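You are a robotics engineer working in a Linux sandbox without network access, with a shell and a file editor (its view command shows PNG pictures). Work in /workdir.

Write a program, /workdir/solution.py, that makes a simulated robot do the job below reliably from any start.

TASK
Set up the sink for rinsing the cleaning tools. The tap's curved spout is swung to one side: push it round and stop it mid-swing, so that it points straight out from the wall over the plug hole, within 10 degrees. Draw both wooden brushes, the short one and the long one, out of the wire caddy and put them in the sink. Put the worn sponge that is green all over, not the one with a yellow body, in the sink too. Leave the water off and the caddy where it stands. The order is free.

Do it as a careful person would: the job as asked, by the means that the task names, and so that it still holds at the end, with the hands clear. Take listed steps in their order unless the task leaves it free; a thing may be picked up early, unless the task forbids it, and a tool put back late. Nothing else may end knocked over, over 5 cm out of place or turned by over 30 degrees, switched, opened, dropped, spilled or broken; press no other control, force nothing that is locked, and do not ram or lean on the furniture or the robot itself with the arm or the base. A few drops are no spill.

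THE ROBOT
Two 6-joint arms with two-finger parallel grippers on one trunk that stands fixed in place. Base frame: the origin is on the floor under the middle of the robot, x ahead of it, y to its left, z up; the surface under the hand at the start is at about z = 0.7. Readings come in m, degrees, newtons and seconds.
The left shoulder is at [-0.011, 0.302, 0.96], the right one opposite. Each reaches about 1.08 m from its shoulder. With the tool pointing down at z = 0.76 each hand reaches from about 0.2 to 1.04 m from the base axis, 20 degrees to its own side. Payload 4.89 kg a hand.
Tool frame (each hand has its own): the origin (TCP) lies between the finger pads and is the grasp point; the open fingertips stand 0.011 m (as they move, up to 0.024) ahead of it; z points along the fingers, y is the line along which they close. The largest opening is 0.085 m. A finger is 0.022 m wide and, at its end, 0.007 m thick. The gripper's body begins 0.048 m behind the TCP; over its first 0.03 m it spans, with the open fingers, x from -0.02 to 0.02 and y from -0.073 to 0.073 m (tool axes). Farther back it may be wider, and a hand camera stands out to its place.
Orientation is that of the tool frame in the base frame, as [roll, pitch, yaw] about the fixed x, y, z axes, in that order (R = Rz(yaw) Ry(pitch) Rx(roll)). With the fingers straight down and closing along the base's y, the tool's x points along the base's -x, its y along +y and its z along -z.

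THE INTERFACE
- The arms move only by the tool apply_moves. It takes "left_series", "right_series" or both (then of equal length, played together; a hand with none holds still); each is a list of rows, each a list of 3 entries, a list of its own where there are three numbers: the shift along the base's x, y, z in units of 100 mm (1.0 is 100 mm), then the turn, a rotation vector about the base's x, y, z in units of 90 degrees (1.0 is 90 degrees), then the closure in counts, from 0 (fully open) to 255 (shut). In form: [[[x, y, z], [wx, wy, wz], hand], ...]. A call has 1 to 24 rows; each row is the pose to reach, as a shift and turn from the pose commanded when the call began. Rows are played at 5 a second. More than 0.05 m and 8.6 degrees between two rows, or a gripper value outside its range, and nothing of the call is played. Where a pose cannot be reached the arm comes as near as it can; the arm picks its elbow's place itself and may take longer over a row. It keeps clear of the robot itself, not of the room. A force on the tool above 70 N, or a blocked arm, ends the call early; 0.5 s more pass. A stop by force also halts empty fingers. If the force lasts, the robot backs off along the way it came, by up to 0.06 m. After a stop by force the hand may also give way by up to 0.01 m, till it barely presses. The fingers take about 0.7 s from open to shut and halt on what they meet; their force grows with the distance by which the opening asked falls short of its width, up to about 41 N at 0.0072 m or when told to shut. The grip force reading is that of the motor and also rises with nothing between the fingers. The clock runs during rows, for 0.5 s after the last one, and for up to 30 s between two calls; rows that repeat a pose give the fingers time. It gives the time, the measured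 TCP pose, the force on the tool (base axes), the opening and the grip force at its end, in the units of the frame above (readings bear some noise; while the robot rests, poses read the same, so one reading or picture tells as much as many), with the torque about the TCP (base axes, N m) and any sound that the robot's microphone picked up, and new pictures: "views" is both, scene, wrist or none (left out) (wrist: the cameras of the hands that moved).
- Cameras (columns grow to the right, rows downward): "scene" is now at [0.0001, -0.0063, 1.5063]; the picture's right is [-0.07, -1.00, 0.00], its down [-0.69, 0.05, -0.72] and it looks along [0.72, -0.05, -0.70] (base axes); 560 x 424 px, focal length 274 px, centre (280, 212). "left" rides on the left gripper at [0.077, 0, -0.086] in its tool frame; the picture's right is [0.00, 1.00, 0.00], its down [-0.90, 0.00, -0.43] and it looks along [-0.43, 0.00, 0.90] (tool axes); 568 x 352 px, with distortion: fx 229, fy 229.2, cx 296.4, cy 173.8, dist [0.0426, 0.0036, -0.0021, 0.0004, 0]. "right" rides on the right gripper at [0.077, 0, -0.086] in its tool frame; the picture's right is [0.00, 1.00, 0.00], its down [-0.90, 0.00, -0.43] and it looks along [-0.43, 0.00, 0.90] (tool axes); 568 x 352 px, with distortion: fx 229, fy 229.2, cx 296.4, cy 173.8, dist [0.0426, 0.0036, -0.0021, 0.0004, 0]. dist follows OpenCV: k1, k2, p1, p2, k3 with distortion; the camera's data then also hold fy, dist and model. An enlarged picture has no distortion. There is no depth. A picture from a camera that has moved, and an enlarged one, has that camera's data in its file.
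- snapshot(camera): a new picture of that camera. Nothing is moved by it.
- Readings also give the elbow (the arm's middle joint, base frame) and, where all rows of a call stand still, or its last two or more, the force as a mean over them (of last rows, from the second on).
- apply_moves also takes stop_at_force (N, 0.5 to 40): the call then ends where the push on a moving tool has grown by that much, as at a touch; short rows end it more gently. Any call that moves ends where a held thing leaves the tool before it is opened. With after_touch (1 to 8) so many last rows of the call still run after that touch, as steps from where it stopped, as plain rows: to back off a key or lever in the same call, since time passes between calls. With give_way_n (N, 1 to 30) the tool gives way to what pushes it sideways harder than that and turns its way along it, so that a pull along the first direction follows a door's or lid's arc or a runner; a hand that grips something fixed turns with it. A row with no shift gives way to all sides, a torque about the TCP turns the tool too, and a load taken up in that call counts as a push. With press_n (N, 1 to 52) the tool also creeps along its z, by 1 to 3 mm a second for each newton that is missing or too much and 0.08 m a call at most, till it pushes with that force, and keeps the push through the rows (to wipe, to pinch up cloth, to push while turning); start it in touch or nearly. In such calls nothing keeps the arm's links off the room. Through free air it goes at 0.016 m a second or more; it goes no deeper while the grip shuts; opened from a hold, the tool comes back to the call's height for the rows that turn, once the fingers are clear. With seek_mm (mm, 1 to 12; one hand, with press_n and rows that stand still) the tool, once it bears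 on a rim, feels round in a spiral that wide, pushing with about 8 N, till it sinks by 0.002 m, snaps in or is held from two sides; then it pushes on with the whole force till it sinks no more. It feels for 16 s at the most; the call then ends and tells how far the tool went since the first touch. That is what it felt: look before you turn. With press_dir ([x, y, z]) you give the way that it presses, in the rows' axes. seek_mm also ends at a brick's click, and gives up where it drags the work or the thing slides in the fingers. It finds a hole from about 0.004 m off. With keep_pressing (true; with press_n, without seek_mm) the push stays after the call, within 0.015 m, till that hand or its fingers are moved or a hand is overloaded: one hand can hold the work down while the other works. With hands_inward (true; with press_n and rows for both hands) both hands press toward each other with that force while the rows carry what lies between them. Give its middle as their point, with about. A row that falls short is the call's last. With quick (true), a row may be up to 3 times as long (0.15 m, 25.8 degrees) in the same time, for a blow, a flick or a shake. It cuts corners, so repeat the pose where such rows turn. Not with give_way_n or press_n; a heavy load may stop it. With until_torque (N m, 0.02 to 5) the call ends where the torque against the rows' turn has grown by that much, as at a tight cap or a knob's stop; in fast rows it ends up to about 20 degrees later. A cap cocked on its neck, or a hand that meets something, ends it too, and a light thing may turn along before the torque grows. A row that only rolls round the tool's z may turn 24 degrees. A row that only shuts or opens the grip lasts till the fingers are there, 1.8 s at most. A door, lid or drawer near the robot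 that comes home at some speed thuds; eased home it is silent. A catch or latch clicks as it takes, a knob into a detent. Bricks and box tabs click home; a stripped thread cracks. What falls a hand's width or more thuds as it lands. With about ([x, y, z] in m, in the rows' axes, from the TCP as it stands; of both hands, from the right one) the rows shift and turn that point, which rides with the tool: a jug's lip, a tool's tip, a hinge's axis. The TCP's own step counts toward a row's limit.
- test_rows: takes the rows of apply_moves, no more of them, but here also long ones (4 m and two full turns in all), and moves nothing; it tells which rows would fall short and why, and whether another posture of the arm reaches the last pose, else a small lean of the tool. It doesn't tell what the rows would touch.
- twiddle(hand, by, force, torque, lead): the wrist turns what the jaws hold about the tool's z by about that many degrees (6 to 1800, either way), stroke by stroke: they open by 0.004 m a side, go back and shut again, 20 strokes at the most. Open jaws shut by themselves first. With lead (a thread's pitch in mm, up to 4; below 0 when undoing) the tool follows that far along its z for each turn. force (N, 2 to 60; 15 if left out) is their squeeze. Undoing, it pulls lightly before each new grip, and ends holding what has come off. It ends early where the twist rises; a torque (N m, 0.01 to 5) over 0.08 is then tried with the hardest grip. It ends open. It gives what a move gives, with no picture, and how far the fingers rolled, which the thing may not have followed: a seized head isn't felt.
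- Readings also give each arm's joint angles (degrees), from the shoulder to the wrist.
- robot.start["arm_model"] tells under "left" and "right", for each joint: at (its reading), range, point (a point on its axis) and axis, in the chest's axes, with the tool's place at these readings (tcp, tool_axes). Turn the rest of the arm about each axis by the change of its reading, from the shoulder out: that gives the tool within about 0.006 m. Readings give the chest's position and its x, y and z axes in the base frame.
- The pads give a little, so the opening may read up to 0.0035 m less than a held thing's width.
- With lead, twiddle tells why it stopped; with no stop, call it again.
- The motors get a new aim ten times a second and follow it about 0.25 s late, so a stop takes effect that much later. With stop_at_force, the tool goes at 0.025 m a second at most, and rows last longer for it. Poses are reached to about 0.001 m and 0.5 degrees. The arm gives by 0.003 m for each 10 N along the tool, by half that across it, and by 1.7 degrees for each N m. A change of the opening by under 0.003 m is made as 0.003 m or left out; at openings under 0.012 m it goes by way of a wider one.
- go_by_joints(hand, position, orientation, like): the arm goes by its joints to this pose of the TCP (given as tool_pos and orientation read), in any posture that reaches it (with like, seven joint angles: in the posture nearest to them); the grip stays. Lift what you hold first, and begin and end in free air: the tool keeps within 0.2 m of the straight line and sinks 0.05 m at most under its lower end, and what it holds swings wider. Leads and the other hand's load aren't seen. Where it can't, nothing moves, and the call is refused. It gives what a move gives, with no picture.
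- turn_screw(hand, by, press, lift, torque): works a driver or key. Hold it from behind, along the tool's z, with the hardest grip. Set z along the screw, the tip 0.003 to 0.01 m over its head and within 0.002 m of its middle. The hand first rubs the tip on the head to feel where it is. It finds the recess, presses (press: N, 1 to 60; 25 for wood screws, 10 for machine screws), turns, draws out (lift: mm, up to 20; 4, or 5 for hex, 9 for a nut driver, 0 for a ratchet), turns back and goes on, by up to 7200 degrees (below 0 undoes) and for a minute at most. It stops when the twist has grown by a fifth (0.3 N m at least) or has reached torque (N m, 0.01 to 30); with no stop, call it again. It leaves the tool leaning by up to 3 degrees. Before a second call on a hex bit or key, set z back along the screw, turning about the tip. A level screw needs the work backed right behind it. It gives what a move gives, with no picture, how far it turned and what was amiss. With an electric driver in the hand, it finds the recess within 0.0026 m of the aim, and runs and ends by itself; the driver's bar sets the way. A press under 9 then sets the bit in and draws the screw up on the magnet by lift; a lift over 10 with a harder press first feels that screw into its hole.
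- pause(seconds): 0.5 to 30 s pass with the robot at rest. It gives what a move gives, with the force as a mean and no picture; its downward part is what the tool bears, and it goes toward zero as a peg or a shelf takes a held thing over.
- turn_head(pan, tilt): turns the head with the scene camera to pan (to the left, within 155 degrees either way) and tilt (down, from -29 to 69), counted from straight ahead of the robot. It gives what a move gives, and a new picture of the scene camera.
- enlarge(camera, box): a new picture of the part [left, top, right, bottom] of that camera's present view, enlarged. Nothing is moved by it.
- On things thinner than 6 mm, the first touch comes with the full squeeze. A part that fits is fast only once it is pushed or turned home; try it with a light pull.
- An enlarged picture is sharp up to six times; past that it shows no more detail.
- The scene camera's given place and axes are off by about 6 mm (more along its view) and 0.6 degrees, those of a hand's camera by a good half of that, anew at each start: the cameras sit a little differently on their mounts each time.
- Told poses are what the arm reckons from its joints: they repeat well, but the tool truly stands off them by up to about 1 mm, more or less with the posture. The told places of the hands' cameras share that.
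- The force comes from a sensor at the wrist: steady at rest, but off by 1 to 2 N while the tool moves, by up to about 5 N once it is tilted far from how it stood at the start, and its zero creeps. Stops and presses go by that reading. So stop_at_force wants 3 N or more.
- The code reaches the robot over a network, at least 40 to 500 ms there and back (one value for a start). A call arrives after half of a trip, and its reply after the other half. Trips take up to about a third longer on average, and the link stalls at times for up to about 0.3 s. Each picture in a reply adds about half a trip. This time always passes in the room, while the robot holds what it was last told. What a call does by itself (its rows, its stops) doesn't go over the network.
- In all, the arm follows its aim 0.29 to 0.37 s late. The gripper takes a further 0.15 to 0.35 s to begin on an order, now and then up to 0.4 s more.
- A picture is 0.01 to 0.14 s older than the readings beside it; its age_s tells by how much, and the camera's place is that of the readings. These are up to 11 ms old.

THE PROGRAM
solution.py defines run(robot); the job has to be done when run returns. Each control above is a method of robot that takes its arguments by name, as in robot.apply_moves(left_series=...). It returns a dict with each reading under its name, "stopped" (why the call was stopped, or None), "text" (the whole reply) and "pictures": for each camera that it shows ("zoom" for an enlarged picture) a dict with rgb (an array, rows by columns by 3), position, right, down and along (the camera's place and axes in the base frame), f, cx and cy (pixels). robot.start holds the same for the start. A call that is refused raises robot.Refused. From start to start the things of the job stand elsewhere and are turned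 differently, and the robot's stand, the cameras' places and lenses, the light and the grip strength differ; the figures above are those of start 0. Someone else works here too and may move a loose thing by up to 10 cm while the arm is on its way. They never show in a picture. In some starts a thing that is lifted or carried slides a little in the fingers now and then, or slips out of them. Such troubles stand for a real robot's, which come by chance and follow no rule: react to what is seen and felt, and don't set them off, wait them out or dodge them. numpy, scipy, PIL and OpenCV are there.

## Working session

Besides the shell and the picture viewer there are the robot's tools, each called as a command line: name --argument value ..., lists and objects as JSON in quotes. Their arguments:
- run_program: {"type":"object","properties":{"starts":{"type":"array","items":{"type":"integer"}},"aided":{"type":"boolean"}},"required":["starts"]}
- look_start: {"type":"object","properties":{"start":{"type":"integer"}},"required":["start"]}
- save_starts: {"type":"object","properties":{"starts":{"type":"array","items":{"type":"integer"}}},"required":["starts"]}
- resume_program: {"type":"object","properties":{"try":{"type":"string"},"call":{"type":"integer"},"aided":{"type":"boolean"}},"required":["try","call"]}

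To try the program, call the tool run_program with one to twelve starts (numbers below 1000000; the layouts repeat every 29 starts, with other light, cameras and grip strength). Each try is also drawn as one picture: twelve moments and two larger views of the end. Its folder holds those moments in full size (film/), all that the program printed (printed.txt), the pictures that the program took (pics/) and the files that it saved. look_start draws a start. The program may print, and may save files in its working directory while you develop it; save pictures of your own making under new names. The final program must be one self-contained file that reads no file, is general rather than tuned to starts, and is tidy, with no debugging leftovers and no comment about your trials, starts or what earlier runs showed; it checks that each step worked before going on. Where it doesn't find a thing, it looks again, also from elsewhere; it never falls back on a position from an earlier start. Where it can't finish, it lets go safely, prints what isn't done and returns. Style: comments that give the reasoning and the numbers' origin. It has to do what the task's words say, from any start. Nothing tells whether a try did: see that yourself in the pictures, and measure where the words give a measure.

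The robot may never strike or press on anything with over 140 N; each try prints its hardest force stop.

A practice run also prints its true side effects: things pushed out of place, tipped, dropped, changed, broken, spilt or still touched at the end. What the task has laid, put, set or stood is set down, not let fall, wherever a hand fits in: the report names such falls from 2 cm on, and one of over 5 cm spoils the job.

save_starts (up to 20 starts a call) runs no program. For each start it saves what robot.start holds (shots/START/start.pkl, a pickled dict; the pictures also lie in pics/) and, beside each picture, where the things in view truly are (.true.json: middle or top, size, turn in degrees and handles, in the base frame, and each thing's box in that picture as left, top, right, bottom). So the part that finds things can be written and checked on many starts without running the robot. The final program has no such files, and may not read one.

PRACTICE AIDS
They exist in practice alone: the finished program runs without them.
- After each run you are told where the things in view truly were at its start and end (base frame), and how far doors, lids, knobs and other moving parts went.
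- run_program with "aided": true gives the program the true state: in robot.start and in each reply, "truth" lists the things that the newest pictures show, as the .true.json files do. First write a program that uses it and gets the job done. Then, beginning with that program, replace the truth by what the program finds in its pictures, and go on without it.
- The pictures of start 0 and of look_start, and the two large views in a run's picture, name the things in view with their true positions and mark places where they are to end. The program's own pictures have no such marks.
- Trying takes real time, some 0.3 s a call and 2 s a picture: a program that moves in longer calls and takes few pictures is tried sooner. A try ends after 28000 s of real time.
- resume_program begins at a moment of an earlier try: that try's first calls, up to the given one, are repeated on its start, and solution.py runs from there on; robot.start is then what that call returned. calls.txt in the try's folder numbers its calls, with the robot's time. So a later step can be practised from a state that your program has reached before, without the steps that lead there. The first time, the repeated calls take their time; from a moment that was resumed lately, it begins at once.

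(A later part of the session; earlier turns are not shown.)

run_program --starts '[3,4,6,7]'

```text
start 3: the program crashed; ended at 56 s after 30 calls; force stops 0; side effects: caddy is still touched; pot brush is still touched; picture: runs/008_start3/film.png
truly, at the start (base frame, m): tap spout middle [0.708, -0.207, 1.193], turned to 50.0 degrees (shut 0.0, open 55.0); wooden dish brush middle [0.81, -0.31, 1.03], turned 146.0 degrees; sink bowl top [0.513, -0.135, 0.7], turned -90.0 degrees; coconut fibre pot brush middle [0.762, -0.315, 1.004], turned 130.0 degrees; worn stained sponge middle [0.401, 0.345, 0.916]
truly, at the end (base frame, m): tap spout middle [0.673, -0.132, 1.193], turned to -0.2 degrees (shut 0.0, open 55.0); wooden dish brush middle [0.821, -0.311, 1.021], turned 141.0 degrees; sink bowl top [0.513, -0.135, 0.7], turned -90.0 degrees; coconut fibre pot brush middle [0.769, -0.316, 0.995], turned 105.0 degrees; worn stained sponge middle [0.401, 0.345, 0.916]; wire sink caddy middle [0.812, -0.376, 0.958], turned -91.0 degrees; wire hanging clip middle [0.75, -0.386, 0.936], turned -90.0 degrees; tap lever middle [0.782, -0.22, 1.033], turned to 0.0 degrees (shut 0.0, open 18.0); clip jaw middle [0.725, -0.387, 0.927], turned to -0.0 degrees (shut -20.0, open 24.0); pump collar middle [0.804, -0.434, 0.985], turned -92.0 degrees; soap dispenser middle [0.804, -0.434, 0.98], turned -92.0 degrees; soap pump middle [0.797, -0.433, 1.051], slid to -0.0 (shut 0.0, open 0.011); tap heat hub middle [0.77, -0.195, 0.997], turned to -0.0 degrees (shut 0.0, open 70.0); striped knitted scrubber middle [0.728, -0.382, 0.862], its own corners [[0.725, -0.339, 0.817], [0.724, -0.414, 0.808], [0.736, -0.426, 0.908], [0.73, -0.352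, 0.918]], 16% lying open; wooden chopping board middle [0.881, -0.24, 1.093], turned -90.0 degrees; dish cloth middle [0.383, 0.522, 0.912], its own corners [[0.352, 0.561, 0.901], [0.326, 0.47, 0.901], [0.456, 0.45, 0.901], [0.478, 0.655, 0.904]], 32% lying open
truly, parts that move: tap spout turns from 0 (shut) to 55 (open) degrees: 50 at the start, -0.2 to 50 on the way, -0.2 at the end; soap pump slides from 0 (shut) to 11 (open) mm: -0 at the start, -0 to -0 on the way, -0 at the end; tap lever turns from 0 (shut) to 18 (open) degrees: 0 at the start, 0 to 0 on the way, 0 at the end; tap heat hub turns from 0 (shut) to 70 (open) degrees: -0 at the start, -0 to -0 on the way, -0 at the end; clip jaw turns from -20 (shut) to 24 (open) degrees: -0 at the start, -0 to -0 on the way, -0 at the end
Traceback (most recent call last):
  File "solution.py", line 557, in run
    _run(_Spy(robot))
    ~~~~^^^^^^^^^^^^^
  File "solution.py", line 521, in run
    job.move_brush(brush)
    ~~~~~~~~~~~~~~^^^^^^^
  File "solution.py", line 443, in move_brush
    held = self.draw(brush, *found)
  File "solution.py", line 417, in draw
    raise Trouble(f"the fingers missed the {brush.name}")
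<run_path>.Trouble: the fingers missed the short brush

start 4: the program ran to its end; ended at 157 s after 79 calls; force stops 0; side effects: none; picture: runs/008_start4/film.png
truly, at the start (base frame, m): tap spout middle [0.708, -0.207, 1.193], turned to 50.0 degrees (shut 0.0, open 55.0); wooden dish brush middle [0.81, -0.31, 1.03], turned 146.0 degrees; sink bowl top [0.513, -0.135, 0.7], turned -90.0 degrees; coconut fibre pot brush middle [0.762, -0.315, 1.004], turned 130.0 degrees; worn stained sponge middle [0.507, 0.35, 0.916]
truly, at the end (base frame, m): tap spout middle [0.673, -0.134, 1.193], turned to 0.7 degrees (shut 0.0, open 55.0); wooden dish brush middle [0.46, -0.256, 0.721], turned -179.0 degrees; sink bowl top [0.513, -0.135, 0.7], turned -90.0 degrees; coconut fibre pot brush middle [0.481, -0.356, 0.732], turned 55.0 degrees; worn stained sponge middle [0.47, 0.023, 0.716]; dish cloth middle [0.383, 0.522, 0.912], its own corners [[0.352, 0.561, 0.901], [0.326, 0.47, 0.901], [0.456, 0.45, 0.901], [0.478, 0.655, 0.904]], 32% lying open; soap pump middle [0.792, -0.424, 1.051], slid to -0.0 (shut 0.0, open 0.011); tap lever middle [0.782, -0.22, 1.033], turned to 0.0 degrees (shut 0.0, open 18.0); pump collar middle [0.8, -0.425, 0.985], turned -92.0 degrees; clip jaw middle [0.723, -0.384, 0.925], turned to -0.0 degrees (shut -20.0, open 24.0)
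truly, parts that move: tap spout turns from 0 (shut) to 55 (open) degrees: 50 at the start, 0.7 to 50 on the way, 0.7 at the end; soap pump slides from 0 (shut) to 11 (open) mm: -0 at the start, -0 to -0 on the way, -0 at the end; tap lever turns from 0 (shut) to 18 (open) degrees: 0 at the start, 0 to 0 on the way, 0 at the end; tap heat hub turns from 0 (shut) to 70 (open) degrees: -0 at the start, -0 to -0 on the way, -0 at the end; clip jaw turns from -20 (shut) to 24 (open) degrees: -0 at the start, -0 to -0 on the way, -0 at the end; right sink cupboard door turns from 0 (shut) to 108 (open) degrees: 0 at the start, 0 to 0 on the way, 0 at the end; left sink cupboard door turns from 0 (shut) to 108 (open) degrees: 0 at the start, 0 to 0 on the way, 0 at the end

start 6: the program ran to its end; ended at 179 s after 79 calls; force stops 0; side effects: none; picture: runs/008_start6/film.png
truly, at the start (base frame, m): tap spout middle [0.708, -0.207, 1.193], turned to 50.0 degrees (shut 0.0, open 55.0); wooden dish brush middle [0.81, -0.31, 1.03], turned 146.0 degrees; sink bowl top [0.513, -0.135, 0.7], turned -90.0 degrees; coconut fibre pot brush middle [0.762, -0.315, 1.004], turned 130.0 degrees; worn stained sponge middle [0.323, 0.334, 0.916]; soap pump middle [0.791, -0.424, 1.051], slid to -0.0 (shut 0.0, open 0.011); tap lever middle [0.782, -0.22, 1.033], turned to 0.0 degrees (shut 0.0, open 18.0); pump collar middle [0.798, -0.424, 0.985], turned -91.0 degrees
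truly, at the end (base frame, m): tap spout middle [0.673, -0.133, 1.193], turned to 0.5 degrees (shut 0.0, open 55.0); wooden dish brush middle [0.466, -0.235, 0.718], turned 94.0 degrees; sink bowl top [0.513, -0.135, 0.7], turned -90.0 degrees; coconut fibre pot brush middle [0.494, -0.356, 0.732], turned 52.0 degrees; worn stained sponge middle [0.471, 0.019, 0.716]; dish cloth middle [0.383, 0.522, 0.912], its own corners [[0.352, 0.561, 0.901], [0.326, 0.47, 0.901], [0.456, 0.45, 0.901], [0.478, 0.655, 0.904]], 32% lying open; soap pump middle [0.792, -0.423, 1.051], slid to -0.0 (shut 0.0, open 0.011); tap lever middle [0.782, -0.22, 1.033], turned to 0.0 degrees (shut 0.0, open 18.0); pump collar middle [0.799, -0.424, 0.985], turned -93.0 degrees; tap heat hub middle [0.77, -0.195, 0.997], turned to -0.0 degrees (shut 0.0, open 70.0); clip jaw middle [0.723, -0.382, 0.925], turned to -0.0 degrees (shut -20.0, open 24.0)
truly, parts that move: tap spout turns from 0 (shut) to 55 (open) degrees: 50 at the start, 0.5 to 50 on the way, 0.5 at the end; soap pump slides from 0 (shut) to 11 (open) mm: -0 at the start, -0 to -0 on the way, -0 at the end; tap lever turns from 0 (shut) to 18 (open) degrees: 0 at the start, 0 to 0 on the way, 0 at the end; tap heat hub turns from 0 (shut) to 70 (open) degrees: -0 at the start, -0 to -0 on the way, -0 at the end; clip jaw turns from -20 (shut) to 24 (open) degrees: -0 at the start, -0 to -0 on the way, -0 at the end; right sink cupboard door turns from 0 (shut) to 108 (open) degrees: 0 at the start, 0 to 0 on the way, 0 at the end; dishwasher program dial turns from 0 (shut) to 240 (open) degrees: 0 at the start, 0 to 0 on the way, 0 at the end; left sink cupboard door turns from 0 (shut) to 108 (open) degrees: 0 at the start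, 0 to 0 on the way, 0 at the end

start 7: the program ran to its end; ended at 141 s after 81 calls; force stops 0; side effects: none; picture: runs/008_start7/film.png
truly, at the start (base frame, m): tap spout middle [0.708, -0.207, 1.193], turned to 50.0 degrees (shut 0.0, open 55.0); wooden dish brush middle [0.81, -0.31, 1.03], turned 146.0 degrees; sink bowl top [0.513, -0.135, 0.7], turned -90.0 degrees; coconut fibre pot brush middle [0.762, -0.315, 1.004], turned 130.0 degrees; worn stained sponge middle [0.701, 0.323, 0.916]; tap lever middle [0.782, -0.22, 1.033], turned to 0.0 degrees (shut 0.0, open 18.0); soap pump middle [0.791, -0.424, 1.051], slid to -0.0 (shut 0.0, open 0.011); tap heat hub middle [0.77, -0.195, 0.997], turned to -0.0 degrees (shut 0.0, open 70.0); pump collar middle [0.798, -0.424, 0.985], turned -91.0 degrees; clip jaw middle [0.723, -0.384, 0.924], turned to -0.0 degrees (shut -20.0, open 24.0); wire hanging clip middle [0.747, -0.383, 0.935], turned -90.0 degrees; wooden chopping board middle [0.881, -0.24, 1.093], turned -90.0 degrees; soap dispenser middle [0.798, -0.424, 0.98], turned -91.0 degrees; wire sink caddy middle [0.805, -0.366, 0.958], turned -90.0 degrees
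truly, at the end (base frame, m): tap spout middle [0.673, -0.136, 1.193], turned to 2.3 degrees (shut 0.0, open 55.0); wooden dish brush middle [0.468, -0.244, 0.718], turned 95.0 degrees; sink bowl top [0.513, -0.135, 0.7], turned -90.0 degrees; coconut fibre pot brush middle [0.494, -0.358, 0.732], turned 51.0 degrees; worn stained sponge middle [0.476, 0.018, 0.716]; dish cloth middle [0.383, 0.522, 0.912], its own corners [[0.352, 0.561, 0.901], [0.326, 0.47, 0.901], [0.456, 0.45, 0.901], [0.478, 0.655, 0.904]], 32% lying open; tap lever middle [0.782, -0.22, 1.033], turned to 0.0 degrees (shut 0.0, open 18.0); soap pump middle [0.793, -0.43, 1.051], slid to -0.0 (shut 0.0, open 0.011); pump collar middle [0.8, -0.431, 0.985], turned -92.0 degrees; clip jaw middle [0.723, -0.387, 0.925], turned to -0.0 degrees (shut -20.0, open 24.0)
truly, parts that move: tap spout turns from 0 (shut) to 55 (open) degrees: 50 at the start, 2.3 to 50 on the way, 2.3 at the end; tap lever turns from 0 (shut) to 18 (open) degrees: 0 at the start, 0 to 0 on the way, 0 at the end; soap pump slides from 0 (shut) to 11 (open) mm: -0 at the start, -0 to -0 on the way, -0 at the end; tap heat hub turns from 0 (shut) to 70 (open) degrees: -0 at the start, -0 to -0 on the way, -0 at the end; clip jaw turns from -20 (shut) to 24 (open) degrees: -0 at the start, -0 to -0 on the way, -0 at the end; right sink cupboard door turns from 0 (shut) to 108 (open) degrees: 0 at the start, 0 to 0 on the way, 0 at the end; dishwasher wall switch turns from -10 (shut) to 10 (open) degrees: 10 at the start, 10 to 10 on the way, 10 at the end; left sink cupboard door turns from 0 (shut) to 108 (open) degrees: 0 at the start, 0 to 0 on the way, 0 at the end
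```

```bash
cd /workdir && ls && wc -l main.py dev.py && cat main.py
```

```text
camu.py
dev.py
kin.py
lib0.py
lib1.py
main.py
mont.py
pics
runs
shots
solution.py
start0
t_col.py
t_fit.py
t_sink.py
t_sp.py
t_sp2.py
t_sp3.py
t_tap0.py
t_tap1.py
tab.py
v
vis.py
  524 main.py
   33 dev.py
  557 total
"""Set up the sink for rinsing: centre the spout, lay both brushes and the green sponge in the bowl.

The head camera finds the sink and the sponge roughly. Whatever is touched is first measured from
close by with a hand camera, by fitting its outline to the pictures. Lengths are in metres and angles
in degrees, in the base frame. The sizes of things were measured by triangulation in such pictures.
"""
from collections import namedtuple

import cv2
import numpy as np
from scipy.spatial.transform import Rotation

UP = np.array([0.0, 0.0, 1.0])
FINGERS_DOWN = np.diag([-1.0, 1.0, -1.0])
WIDE_OPEN = 0.085

COUNTER_Z, BOWL_Z = 0.90, 0.70
BOWL = ((-0.22, 0.22), (-0.365, 0.365))
RIM = ((-0.245, 0.305), (-0.40, 0.40))
SPOUT_REACH, SPOUT_HEAD_RADIUS, SPOUT_HEAD_Z = 0.192, 0.015, 1.12
SPONGE = (0.092, 0.061, 0.03)

Brush = namedtuple("Brush", "name radius grip_z free plate_z below tip_over lane")
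BRUSHES = (Brush("short brush", 0.008, 1.002, 0.032, 0.976, 0.085, 9, -0.22),
           Brush("long brush", 0.0065, 1.032, 0.04, 0.995, 0.118, 0, -0.12))


class Trouble(Exception):
    """A step did not go as planned."""


class Slipped(Trouble):
    """The held thing has left the fingers."""


def turn(axis, degrees):
    return Rotation.from_euler(axis, degrees, degrees=True).as_matrix()


def unit(v):
    return v / np.maximum(np.linalg.norm(v, axis=-1, keepdims=True), 1e-9)


def ramp(value, low, high):
    return np.clip((value - low) / (high - low), 0, 1)


def plane(xs, ys, z):
    x, y = np.meshgrid(xs, ys, indexing="ij")
    return np.stack([x, y, np.full_like(x, z)], -1)


def heading(degrees):
    a = np.radians(degrees)
    return np.stack([np.cos(a), np.sin(a), np.zeros_like(a)], -1)


# ---------------------------------------------------------------- seeing

class View:
    def __init__(self, picture, hand=None):
        self.eye = np.array(picture["position"], float)
        self.axes = np.array([picture[k] for k in ("right", "down", "along")], float)
        self.f = np.array([picture["f"], picture.get("fy", picture["f"])])
        self.centre = np.array([picture["cx"], picture["cy"]])
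        self.dist = np.array(picture.get("dist", np.zeros(5)), float)
        self.log = np.log(cv2.GaussianBlur(np.asarray(picture["rgb"], np.float32), (0, 0), 0.8) + 6)
        if hand is not None:
            self.blank_fingers(hand)

    def blank_fingers(self, hand):
        inner = hand.width / 2
        tip = 0.025 - 0.013 * (hand.width / WIDE_OPEN) ** 2
        root = tip - 0.041
        pad = 0.012, ((inner - 0.001, tip), (inner + 0.009, tip), (inner - 0.001, root), (inner + 0.022, root))
        link = 0.02, ((inner + 0.002, root), (inner + 0.022, root), (inner + 0.035, -0.06), (0.02, -0.07))
        for half, outline in (pad, link):
            for side in (-1, 1):
                corners = np.array([(x, side * y, z) for x in (-half, half) for y, z in outline])
                hull = cv2.convexHull(self.pixels(hand.position + corners @ hand.rotation.T).astype(np.int32))
                cv2.fillConvexPoly(self.log, hull, (np.nan,) * 3)

    def pixels(self, points):
        q = (points - self.eye) @ self.axes.T
        depth = np.maximum(q[..., 2], 1e-3)
        x, y = q[..., 0] / depth, q[..., 1] / depth
        k1, k2, p1, p2, k3 = self.dist
        r = x * x + y * y
        gain = 1 + r * (k1 + r * (k2 + r * k3))
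        bent = (x * gain + 2 * p1 * x * y + p2 * (r + 2 * x * x), y * gain + p1 * (r + 2 * y * y) + 2 * p2 * x * y)
        return np.clip(np.stack(bent, -1) * self.f + self.centre, -1e4, 1e4)

    def sample(self, points):
        pixels = self.pixels(points).astype(np.float32).reshape(-1, 2)
        block = np.pad(pixels, ((0, -len(pixels) % 1024), (0, 0))).reshape(-1, 1024, 2)
        colours = cv2.remap(self.log, block, None, cv2.INTER_LINEAR, borderValue=(np.nan,) * 3)
        return colours.reshape(-1, 3)[:len(pixels)].reshape(points.shape)


def contrast(a, b, cap):
    return np.nan_to_num(np.minimum(np.linalg.norm(a - b, axis=-1), cap))


def woodness(log):
    red, yellow = log[..., 0] - log[..., 1], log[..., 1] - log[..., 2]
    return np.nan_to_num(ramp(red, 0.03, 0.1) * ramp(red, 0.5, 0.36) * ramp(yellow, 0.06, 0.14))


def greenness(log):
    return np.minimum(log[..., 1] - log[..., 0], log[..., 1] - log[..., 2] + 0.05)


def search(score, middle, spans, steps):
    middle, steps = np.array(middle, float), np.array(steps, float)
    reach = np.ceil(np.array(spans) / steps - 1e-6).astype(int)
    for level in range(4):
        grid = np.stack(np.meshgrid(*[np.arange(-n, n + 1) for n in reach], indexing="ij"), -1)
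        trials = middle + grid.reshape(-1, len(middle)) * steps
        values = np.concatenate([score(trials[i:i + 2000], level == 0) for i in range(0, len(trials), 2000)])
        middle, steps, reach = trials[values.argmax()], steps / 2, np.where(reach > 0, 3, 0)
    return middle, float(values.max())


def fit_sink(view):
    cell = 0.004
    flat = plane(np.arange(0.0, 1.2, cell), np.arange(-1.0, 1.0, cell), COUNTER_Z)
    best = (None, None, 0)
    for yaw in np.arange(-15, 15.1, 0.5):
        grid = flat @ turn("z", yaw).T
        top = view.sample(grid).mean(-1)
        score = 0
        for axis in (0, 1):
            step = np.nan_to_num(np.clip(np.roll(top, 1, axis) - np.roll(top, -1, axis), -0.3, 0.3))
            for box in (BOWL, RIM):
                low, high = box[1 - axis]
                size = [1, 1]
                size[axis] = round((high - low) / cell)
                line = np.abs(cv2.blur(step, tuple(size)))
                line = cv2.GaussianBlur(cv2.dilate(line, np.ones((3, 3))), (0, 0), 1)
                for side in box[axis]:
                    shift = (-round(side / cell), -round((low + high) / 2 / cell))
                    score = score + np.roll(line, shift, (axis, 1 - axis)) / 8
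        i = np.unravel_index(score.argmax(), score.shape)
        if score[i] > best[2]:
            best = (grid[i] * (1, 1, 0), yaw, score[i])
    return best


def fit_tap(views, near, slack):
    column = [(0, z, 0, 1, np.interp(z, (0, 0.175), (0.0286, 0.012))) for z in np.linspace(0.015, 0.25, 11)]
    bend = SPOUT_REACH / 2
    arch = [(bend * (1 - np.cos(a)), 0.254 + bend * np.sin(a), np.sin(a), np.cos(a), 0.012)
            for a in np.radians(np.linspace(10, 170, 12))]
    head = [(SPOUT_REACH, z, 0, 1, SPOUT_HEAD_RADIUS) for z in np.linspace(0.2, 0.255, 8)]
    out, high, slope_out, slope_high, radius = np.array(column + arch + head).T[..., None]

    def score(trials, coarse):
        foot = np.c_[trials[:, :2], np.full(len(trials), COUNTER_Z)][:, None]
        way = -heading(trials[:, 2])[:, None]
        line, tangent = foot + out * way + high * UP, slope_out * way + slope_high * UP
        gap = 0.004 if coarse else 0.002
        total = 0
        for view in views:
            across = unit(np.cross(tangent, line - view.eye))
            for side in (across, -across):
                inner, outer = view.sample(line + side * (radius - gap)), view.sample(line + side * (radius + gap))
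                total = total + contrast(inner, outer, 0.5).mean(1)
        return total / (2 * len(views))

    best, value = search(score, (near[0], near[1], 0), (slack, slack, 75), (0.008, 0.005, 2.5))
    return np.r_[best[:2], 0], best[2], value


def handle_score(views, middle, axis, radius, length, coarse):
    gap = 0.0035 if coarse else 0.002
    line = middle[:, None] + np.linspace(-length / 2, length / 2, 9)[:, None] * axis[:, None]
    score = 1
    for view in views:
        across = unit(np.cross(axis[:, None], line - view.eye))
        for side in (across, -across):
            inner, outer = view.sample(line + side * (radius - gap)), view.sample(line + side * (radius + gap))
            brighter = np.nan_to_num(np.clip(inner[..., 1] - outer[..., 1], 0, 0.8))
            score = score * (woodness(inner) * brighter).mean(1)
    return score ** (0.5 / len(views))


def fit_standing(views, brush, near, slack):
    def score(trials, coarse):
        middle = np.c_[trials[:, :2], np.full(len(trials), brush.grip_z)]
        axis = unit(np.c_[trials[:, 2:], np.ones(len(trials))])
        return handle_score(views, middle, axis, brush.radius, brush.free, coarse) * (1 - 0.3 * trials[:, 2] ** 2)

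    best, value = search(score, (near[0], near[1], 0, 0), (*slack, 0.2, 0.45), (0.006, 0.003, 0.2, 0.15))
    return np.r_[best[:2], brush.grip_z], unit(np.r_[best[2:], 1]), value


def fit_lying(views, brush, near, slack):
    def score(trials, coarse):
        middle = np.c_[trials[:, :2], np.full(len(trials), near[2])]
        return handle_score(views, middle, heading(trials[:, 2]), brush.radius, 0.07, coarse)

    best, value = search(score, (near[0], near[1], 0), (*slack, 87), (0.005, 0.005, 6))
    return np.r_[best[:2], near[2]], best[2], value


def green_patches(view, xs, ys, floor):
    grid = plane(xs, ys, floor + SPONGE[2] / 2)
    top = view.sample(grid)
    seen = ~np.isnan(top[..., 0])
    if not seen.any():
        return []
    top = np.nan_to_num(top - np.median(top[seen], 0))
    green = cv2.blur(np.clip(greenness(top), -0.1, 0.25), (15, 15))
    yellow = cv2.blur(np.minimum(top[..., 0], top[..., 1]) - top[..., 2], (3, 3))
    green[cv2.dilate(yellow, np.ones((29, 29))) > 0.35] = 0
    patches = []
    while green.max() > 0.035 and len(patches) < 4:
        i = np.unravel_index(green.argmax(), green.shape)
        patches.append(grid[i])
        green[np.linalg.norm(grid - grid[i], axis=-1) < 0.12] = 0
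    return patches


def fit_sponge(view, near, floor, slack):
    length, width, height = SPONGE
    xs, ys = np.linspace(-0.38, 0.38, 6) * length, np.linspace(-0.34, 0.34, 4) * width
    rim = np.array([(s * length / 2, y, s, 0) for s in (-1, 1) for y in ys]
                   + [(x, s * width / 2, 0, s) for s in (-1, 1) for x in xs])
    face = plane(xs, ys, 0).reshape(-1, 3)
    reach = np.arange(-0.15, 0.15, 0.01)
    around = greenness(view.sample(plane(near[0] + reach, near[1] + reach, floor)))
    if np.isnan(around).all():
        return near, 0, 0
    grey = np.nanmedian(around)

    def score(trials, coarse):
        along, across = heading(trials[:, 2])[:, None], heading(trials[:, 2] + 90)[:, None]
        middle = np.c_[trials[:, :2], np.full(len(trials), floor + height)][:, None]
        top = middle + face[:, :1] * along + face[:, 1:2] * across
        edge = middle + rim[:, :1] * along + rim[:, 1:2] * across
        normal = rim[:, 2:3] * along + rim[:, 3:] * across
        edge[..., 2] -= 0.9 * height * (((view.eye - edge) * normal).sum(-1) > 0)
        gap = 0.004 if coarse else 0.002
        inner, outer = view.sample(edge - gap * normal), view.sample(edge + gap * normal)
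        step = np.nan_to_num(np.clip(greenness(inner) - greenness(outer), -0.1, 0.15))
        fill = np.nan_to_num(np.clip(greenness(view.sample(top)) - grey, -0.1, 0.15))
        return 0.5 * step.mean(1) + 0.7 * fill.mean(1) + 0.5 * contrast(inner, outer, 0.25).mean(1)

    best, value = search(score, (near[0], near[1], 0), (slack, slack, 85), (0.004, 0.004, 7.5))
    return np.r_[best[:2], floor + height / 2], (best[2] + 90) % 180 - 90, value


# ---------------------------------------------------------------- moving

class Hand:
    def __init__(self, robot, side):
        self.robot, self.side = robot, side
        self.sign = 1 if side == "left" else -1
        self.closure = 0
        self.read(robot.start)

    def read(self, reply):
        self.position = np.array(reply[self.side + "_tool_pos"], float)
        self.rotation = turn("xyz", reply[self.side + "_orientation"])
        self.width = reply[self.side + "_grip_width"]
        self.squeeze = reply[self.side + "_gripper_force"]

    def shoulder_angle(self, position, rotation):
        wrist = position - 0.242 * rotation[:, 2]
        ahead, inward = wrist[0] - 0.06, 0.42 - self.sign * wrist[1]
        return np.degrees(np.arctan2(inward, ahead) - np.arcsin(min(1, 0.134 / np.hypot(ahead, inward))))

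    def row(self, position, rotation):
        swing = Rotation.from_matrix(rotation @ self.rotation.T).as_rotvec(degrees=True)
        return [((position - self.position) * 10).tolist(), (swing / 90).tolist(), self.closure]

    def play(self, rows, **options):
        reply = self.robot.apply_moves(**{self.side + "_series": rows}, **options)
        self.read(reply)
        return reply["stopped"]

    def move(self, *way, step=0.035, touch=None):
        poses, (here, facing) = [], (self.position, self.rotation)
        for position, rotation in way:
            swing = Rotation.from_matrix(rotation @ facing.T).as_rotvec(degrees=True)
            count = int(max(np.linalg.norm(position - here) / step, np.linalg.norm(swing) / 7)) + 1
            poses += [(here + (position - here) * t, Rotation.from_rotvec(swing * t, degrees=True).as_matrix() @ facing)
                      for t in np.arange(1, count + 1) / count]
            here, facing = position, rotation
        if min(self.shoulder_angle(*pose) for pose in poses) < -21:
            raise Trouble(f"the {self.side} shoulder would meet the counter")
        for first in range(0, len(poses), 24):
            options = {"stop_at_force": touch} if touch else {}
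            stopped = self.play([self.row(*pose) for pose in poses[first:first + 24]], **options)
            if stopped and touch and "as much as was asked" in stopped:
                return True
            if stopped:
                raise Trouble(stopped)
        if np.linalg.norm(self.position - here) > 0.008:
            raise Trouble(f"the {self.side} hand fell short of its pose")
        return False

    def shift(self, by, **options):
        return self.move((self.position + by, self.rotation), **options)

    def grip(self, opening):
        self.closure = round(255 * (1 - opening / WIDE_OPEN))
        self.play([self.row(self.position, self.rotation)] * 2)

    def look(self, at=None):
        view = View(self.robot.snapshot(camera=self.side)["pictures"][self.side], self)
        if at is None:
            return view
        half = np.array([142, 88])
        middle = np.clip(view.pixels(at), half, half * 3).astype(int)
        box = [*(middle - half).tolist(), *(middle + half).tolist()]
        return View(self.robot.enlarge(camera=self.side, box=box)["pictures"]["zoom"], self)


# ---------------------------------------------------------------- the job

class Job:
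    def __init__(self, robot):
        self.robot = robot
        self.left, self.right = Hand(robot, "left"), Hand(robot, "right")
        self.sink = self.yaw = self.tap = None

    def at(self, ahead, left, z):
        return self.sink + turn("z", self.yaw) @ (ahead, left, z)

    def facing(self, pitch, yaw=0):
        return turn("z", self.yaw + yaw) @ turn("y", -pitch) @ FINGERS_DOWN

    def park(self, hand):
        hand.move((np.array([0.45, hand.sign * 0.32, 1.27]), FINGERS_DOWN))

    def head_views(self):
        for pan, tilt in ((0, 45), (25, 48), (-25, 48)):
            yield View(self.robot.turn_head(pan=pan, tilt=tilt)["pictures"]["scene"])

    def find_sink(self):
        for view in self.head_views():
            middle, yaw, value = fit_sink(view)
            note("sink", middle, yaw, value)
            if value > 0.125:
                self.sink, self.yaw = middle, yaw
                return
        raise Trouble("the sink is not in sight")

    def measure_spout(self):
        hand, views = self.right, []
        for left, z in ((-0.12, 1.13), (0.03, 1.13), (-0.05, 1.17)):
            hand.move((self.at(-0.02, left, z), self.facing(70)))
            views.append(hand.look())
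            if len(views) > 1:
                near, slack = (self.at(0.26, 0, 0), 0.05) if self.tap is None else (self.tap, 0)
                foot, angle, value = fit_tap(views, near, slack)
                note("tap", foot, angle, value)
                if value > 0.26:
                    self.tap = foot
                    self.sink = self.sink + heading(self.yaw + 90) * ((foot - self.sink) @ heading(self.yaw + 90))
                    return angle - self.yaw
        raise Trouble("the tap is not in sight")

    def centre_spout(self):
        hand, rotation = self.right, self.facing(70)

        def astride(angle, back=0.0, aside=0.0):
            head = self.tap - SPOUT_REACH * heading(self.yaw + angle) + SPOUT_HEAD_Z * UP
            return head + rotation @ (0, aside, -back), rotation

        hand.grip(WIDE_OPEN)
        for _ in range(3):
            angle = self.measure_spout()
            if abs(angle) < 4:
                return
            hand.move(astride(angle, back=0.06))
            if hand.move(astride(angle), touch=6):
                hand.move(astride(angle, back=0.06))
                continue
            aside = np.sign(angle) * (WIDE_OPEN / 2 - SPOUT_HEAD_RADIUS - 0.001)
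            hand.move(*[astride(a, aside=aside) for a in np.linspace(angle, 0, 11)], touch=15)
            hand.shift(-aside * rotation[:, 1], step=0.01)
            hand.shift(-0.07 * rotation[:, 2])
        raise Trouble("the spout does not stay over the plug hole")

    def find_standing(self, brush):
        hand = self.right
        near = self.tap + turn("z", self.yaw) @ (0.02, -0.19, brush.grip_z)
        views = []
        hand.move((self.at(0.07, -0.17, 1.10), self.facing(66)))
        for yaw in (2, -22, -10):
            rotation = self.facing(66, yaw)
            hand.move((near - 0.13 * rotation[:, 2] + 0.01 * UP, rotation))
            views.append(hand.look(near))
            if len(views) > 1:
                middle, axis, value = fit_standing(views, brush, near, (0.08, 0.09))
                note("standing", brush.name, middle - self.tap, axis, value)
                if value > 0.45:
                    return middle, axis
        return None

    def draw(self, brush, middle, axis):
        hand = self.right
        local = turn("z", -self.yaw) @ axis
        roll = np.clip(-np.degrees(np.arctan2(local[1], local[2])), -15, 15)
        rotation = turn("z", self.yaw) @ turn("x", roll) @ turn("y", -66) @ FINGERS_DOWN
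        hand.grip(0.05)
        hand.move((middle - 0.07 * rotation[:, 2], rotation))
        _, _, value = fit_standing([hand.look()], brush, middle, (0, 0.003))
        note("check", value)
        if hand.move((middle - 0.004 * rotation[:, 2], rotation), touch=6):
            raise Trouble(f"the fingers met something in front of the {brush.name}")
        hand.grip(0)
        note("grip", hand.width, hand.squeeze)
        if not 0.009 < hand.width < 0.021:
            raise Trouble(f"the fingers missed the {brush.name}")
        swing = turn("z", self.yaw) @ turn("y", -brush.tip_over) @ turn("x", -roll) @ turn("z", -self.yaw)
        hole = middle - axis * (brush.grip_z - brush.plate_z) / axis[2]
        local = np.array([np.clip(local[0], -0.3, 0.3), -np.sin(np.radians(roll)), 1])
        axis = swing @ turn("z", self.yaw) @ unit(local)
        start = hole + swing @ (hand.position - hole) + 0.015 * axis
        clear = brush.below - (brush.grip_z - brush.plate_z) + 0.02
        hand.move((start, swing @ rotation), (start + clear * axis, swing @ rotation), step=0.008)
        note("drawn", hand.width, hand.squeeze)
        hand.look()
        return hand.rotation.T @ axis

    def set_down(self, hand, spot, rotation, opening):
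        hand.move((spot + 0.98 * UP, rotation), (spot + 0.83 * UP, rotation))
        hand.look()
        touched = hand.move((spot + (BOWL_Z + 0.005) * UP, rotation), touch=4)
        note("down", touched, hand.position, hand.width, hand.squeeze)
        hand.grip(opening)
        hand.move((spot + 1.0 * UP, rotation))

    def move_brush(self, brush):
        hand = self.right
        hand.grip(WIDE_OPEN)
        found = self.find_standing(brush)
        if found is None:
            raise Trouble(f"the {brush.name} is not in sight")
        held = self.draw(brush, *found)
        hand.shift(-0.08 * heading(self.yaw) + 0.01 * UP, step=0.02)
        pitch = np.degrees(np.arctan2(held[2], -held[0])) + 6
        spot = self.at(-0.04, brush.lane, 0)
        note("pitch", pitch)
        self.set_down(hand, spot, self.facing(pitch), 0.055)
        note("lying", fit_lying([hand.look()], brush, spot + (BOWL_Z + 0.02) * UP, (0.1, 0.05)))

    def plan_pinch(self, hand, middle, yaw, floor):
        hull = np.array([(sx * x, sy * y, z) for x, y, z in ((0.011, 0.052, 0.011), (0.02, 0.073, -0.048))
                         for sx in (-1, 1) for sy in (-1, 1)] + [(0.1, -0.025, -0.07), (0.1, 0.025, -0.07)])
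        outward = hand.sign * heading(self.yaw + 90)
        plans = []
        for spin in ((yaw + 90) % 180 - 90, (yaw + 90) % 180 + 90, (yaw + 90) % 180 - 270):
            for pitch in range(-35, 36, 5):
                for roll in range(-18, 19, 3):
                    rotation = turn("xyz", (roll, pitch, spin)) @ FINGERS_DOWN
                    parts = hull @ rotation.T
                    position = np.r_[middle[:2], floor + 0.009 - parts[:4, 2].min()]
                    shoulder = min(hand.shoulder_angle(position - back * rotation[:, 2], rotation) for back in (0, 0.12))
                    if shoulder > -18 and abs(shoulder + hand.sign * spin) < 160:
                        overhang = max((parts @ outward).max(), 0.052)
                        cost = 4000 * overhang + 0.05 * pitch ** 2 + 0.2 * roll ** 2 + 0.1 * abs(spin)
                        plans.append((cost, position, rotation, spin))
        if not plans:
            raise Trouble("it lies out of the hand's reach")
        return min(plans, key=lambda plan: plan[0])[1:]

    def spot_sponge(self):
        for view in self.head_views():
            patches = green_patches(view, self.sink[0] + np.arange(-0.34, 0.4, 0.005),
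                                    self.sink[1] + np.arange(-0.8, 0.8, 0.005), COUNTER_Z)
            fits = [fit_sponge(view, patch, COUNTER_Z, 0.05) for patch in patches]
            note("spot", fits)
            for middle, yaw, value in fits:
                if value > 0.11:
                    return middle, yaw
        raise Trouble("the green sponge is not in sight")

    def move_sponge(self):
        hand = self.left
        hand.grip(WIDE_OPEN)
        middle, yaw = self.spot_sponge()
        back = 0.13
        for _ in range(8):
            position, rotation, spin = self.plan_pinch(hand, middle, yaw, COUNTER_Z)
            hand.move((position - back * rotation[:, 2], rotation))
            before = middle
            middle, yaw, value = fit_sponge(hand.look(), middle, COUNTER_Z, 0.13)
            note("sponge", back, middle, yaw, value)
            if value < 0.14:
                raise Trouble("the sponge is no longer where it was seen")
            if np.linalg.norm(middle - before) > 0.02:
                back = 0.13
            elif back > 0.1:
                back = 0.06
            else:
                break
        position[:2] = middle[:2]
        if hand.move((position, rotation), touch=5):
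            note("touch", hand.position, position)
        hand.grip(0.038)
        note("grip", hand.width, hand.squeeze)
        hand.shift(-0.08 * rotation[:, 2], step=0.015)
        note("lifted", hand.width, hand.squeeze)
        hand.look()
        spot = self.at(-0.04, 0.16, 0)
        self.set_down(hand, spot, turn("z", spin) @ FINGERS_DOWN, WIDE_OPEN)
        note("in sink", fit_sponge(hand.look(), spot, BOWL_Z, 0.1))


def run(robot):
    job = Job(robot)
    job.park(job.left)
    job.park(job.right)
    job.find_sink()
    job.centre_spout()
    for brush in BRUSHES:
        job.move_brush(brush)
    job.park(job.right)
    job.move_sponge()
    job.park(job.left)
```

```bash
cd /workdir && cat dev.py && for s in 3 4 6 7; do echo "== $s"; cat runs/008_start$s/log.txt; done; ls runs/008_start3 runs/008_start3/pics
```

```text
_LOG = open("log.txt", "w")
def _fmt(a):
    if isinstance(a, np.ndarray): return str(np.round(a, 4).tolist())
    if isinstance(a, (float, np.floating)): return "%.4g" % a
    if isinstance(a, (tuple, list)): return "(" + ", ".join(map(_fmt, a)) + ")"
    return str(a)
def note(*a):
    _LOG.write(" ".join(map(_fmt, a)) + "\n"); _LOG.flush()
_run = run
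class _Spy:
    def __init__(self, robot): self._r = robot; self._n = 0; self._c = open("trace.txt", "w"); self._t = {}
    def __getattr__(self, name):
        f = getattr(self._r, name)
        if name in ("start", "Refused"): return f
        def call(**kw):
            r = f(**kw); self._n += 1
            side = "left" if "left_series" in kw else "right"
            if isinstance(r, dict) and "clock" in r and name == "apply_moves":
                extra = [l for l in r["text"].split("\n") if not l.startswith(("left", "right", "chest", "head", "clock"))]
                self._c.write(_fmt([self._n, side, r["clock"], r[side + "_tool_pos"], r[side + "_orientation"], r[side + "_ft_force"], r[side + "_grip_width"], r[side + "_gripper_force"], r[side + "_joint angles"][0], extra]) + "\n")
                if r["stopped"] and "as much as" not in r["stopped"]: note("STOP", self._n, r["clock"], r["stopped"], extra)
                elif any("sound" in l or "heard" in l for l in extra): note("SOUND", self._n, extra)
            for t in (r.get("truth") or []) if isinstance(r, dict) else []:
                if ("brush" in t["name"] or "worn" in t["name"]):
                    s = (t["centre"], t.get("tilt"), t.get("yaw"))
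                    if self._t.get(t["name"]) != s: self._t[t["name"]] = s; self._c.write("      %d %s %s\n" % (self._n, t["name"][:6], s))
            self._c.flush()
            return r
        return call
def run(robot):
    _run(_Spy(robot))
== 3
sink [0.528, -0.132, 0.0] 0 0.1697
tap [0.773, -0.1307, 0.0] 50.31 0.4041
tap [0.773, -0.1307, 0.0] 0.3125 0.3474
standing short brush [0.002, -0.1904, 1.002] [-0.2172, 0.1448, 0.9653] 0.6286
check 0.7877
grip 0.0256 41.1
== 4
sink [0.5092, -0.1356, 0.0] 0.5 0.2001
tap [0.7762, -0.1308, 0.0] 51.56 0.3761
tap [0.7762, -0.1308, 0.0] 1.562 0.293
standing short brush [-0.0038, -0.1921, 1.002] [-0.0249, 0.0748, 0.9969] 0.6607
check 0.7808
grip 0.0163 35.7
drawn 0.0163 35.6
pitch -19.58
down True [0.4717, -0.3532, 0.7264] 0.016 36.2
lying ([0.4686, -0.3597, 0.72], -3, 0.243)
standing long brush [0.0479, -0.1887, 1.032] [-0.1713, 0.1101, 0.979] 0.7123
check 0.7512
grip 0.0136 35.5
drawn 0.0136 36.2
pitch -27.81
down True [0.4703, -0.2541, 0.7265] 0.0136 35.9
lying ([0.4596, -0.256, 0.72], -1.5, 0.143)
spot (([0.4982, 0.3494, 0.915], -9.375, 0.1628), ([0.5832, -0.0351, 0.915], 89.06, 0.05262), ([0.5687, 0.1284, 0.915], -85.31, 0.06132), ([0.6602, -0.4231, 0.915], -29.06, 0.1294))
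sponge 0.13 [0.5052, 0.3499, 0.915] -1.875 0.1895
sponge 0.06 [0.5052, 0.3499, 0.915] -0.9375 0.2073
grip 0.0397 8
lifted 0.0392 6.5
down True [0.4679, 0.0262, 0.7389] 0.0392 7.9
in sink ([0.4658, 0.024, 0.715], -2.812, 0.1619)
== 6
sink [0.5171, -0.1275, 0.0] 0.5 0.1712
tap [0.7651, -0.1321, 0.0] 50.62 0.4035
tap [0.7651, -0.1321, 0.0] 0.9375 0.3257
standing short brush [0.0037, -0.1898, 1.002] [-0.0249, 0.0933, 0.9953] 0.6735
check 0.7631
grip 0.0165 25
drawn 0.0165 24.5
pitch -19.57
down True [0.479, -0.3546, 0.7335] 0.0165 25.1
lying ([0.4947, -0.3596, 0.72], -5.25, 0.177)
standing long brush [0.0629, -0.1771, 1.032] [-0.1133, 0.4077, 0.9061] 0.7395
check 0.768
grip 0.0148 25
drawn 0.0137 24.6
pitch -24.56
down True [0.4786, -0.2548, 0.7273] 0.0137 24
lying ([0.4582, -0.2484, 0.72], 0, 0.1892)
spot (([0.3187, 0.3432, 0.915], 49.69, 0.1838), ([0.5852, -0.0418, 0.915], -75.94, 0.05349), ([0.5847, 0.1437, 0.915], -74.06, 0.0682), ([0.6192, -0.3863, 0.915], -33.75, 0.08962))
sponge 0.13 [0.3237, 0.3337, 0.915] 48.75 0.2103
sponge 0.06 [0.3247, 0.3377, 0.915] 49.69 0.1993
grip 0.0417 9.4
lifted 0.0412 7.4
down True [0.4754, 0.0243, 0.731] 0.0412 8.2
in sink ([0.4743, 0.0209, 0.715], 50.62, 0.1509)
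== 7
sink [0.5171, -0.1235, 0.0] 0.5 0.2054
tap [0.7741, -0.1375, 0.0] 50.62 0.3656
tap [0.7741, -0.1375, 0.0] 1.562 0.3215
standing short brush [-0.0068, -0.1883, 1.002] [0.0, 0.1118, 0.9937] 0.6616
check 0.7791
grip 0.0165 20
drawn 0.0165 19.9
pitch -18.04
down True [0.4799, -0.3602, 0.7265] 0.0165 19.6
lying ([0.4867, -0.3651, 0.72], -3, 0.2814)
standing long brush [0.0472, -0.1793, 1.032] [-0.1587, 0.391, 0.9066] 0.7285
check 0.7399
grip 0.0143 19.8
drawn 0.0136 20
pitch -26.54
down True [0.4789, -0.2602, 0.7268] 0.0136 20.4
lying ([0.4627, -0.2657, 0.72], 9.75, 0.1923)
spot (([0.6912, 0.3388, 0.915], -74.06, 0.1157), ([0.6032, -0.3732, 0.915], -33.75, 0.1051), ([0.5757, -0.1572, 0.915], -85.31, 0.06245))
sponge 0.13 [0.7032, 0.3183, 0.915] -75 0.1793
sponge 0.13 [0.7032, 0.3188, 0.915] -75 0.1822
sponge 0.06 [0.7002, 0.3253, 0.915] -75.94 0.1848
grip 0.042 9
lifted 0.0411 8.2
down True [0.4763, 0.0197, 0.7236] 0.0411 8.1
in sink ([0.4783, 0.0189, 0.715], -75, 0.1648)
runs/008_start3:
calls.txt
film
film.png
log.txt
pics
printed.txt
solution.py
trace.txt

runs/008_start3/pics:
000_left.json
000_left.png
000_right.json
000_right.png
000_scene.json
000_scene.png
003_scene.json
003_scene.png
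007_right.json
007_right.png
009_right.json
009_right.png
018_right.json
018_right.png
021_right.json
021_right.png
026_right.json
026_right.png
027_zoom.json
027_zoom.png
029_right.json
029_right.png
030_zoom.json
030_zoom.png
034_right.json
034_right.png
```

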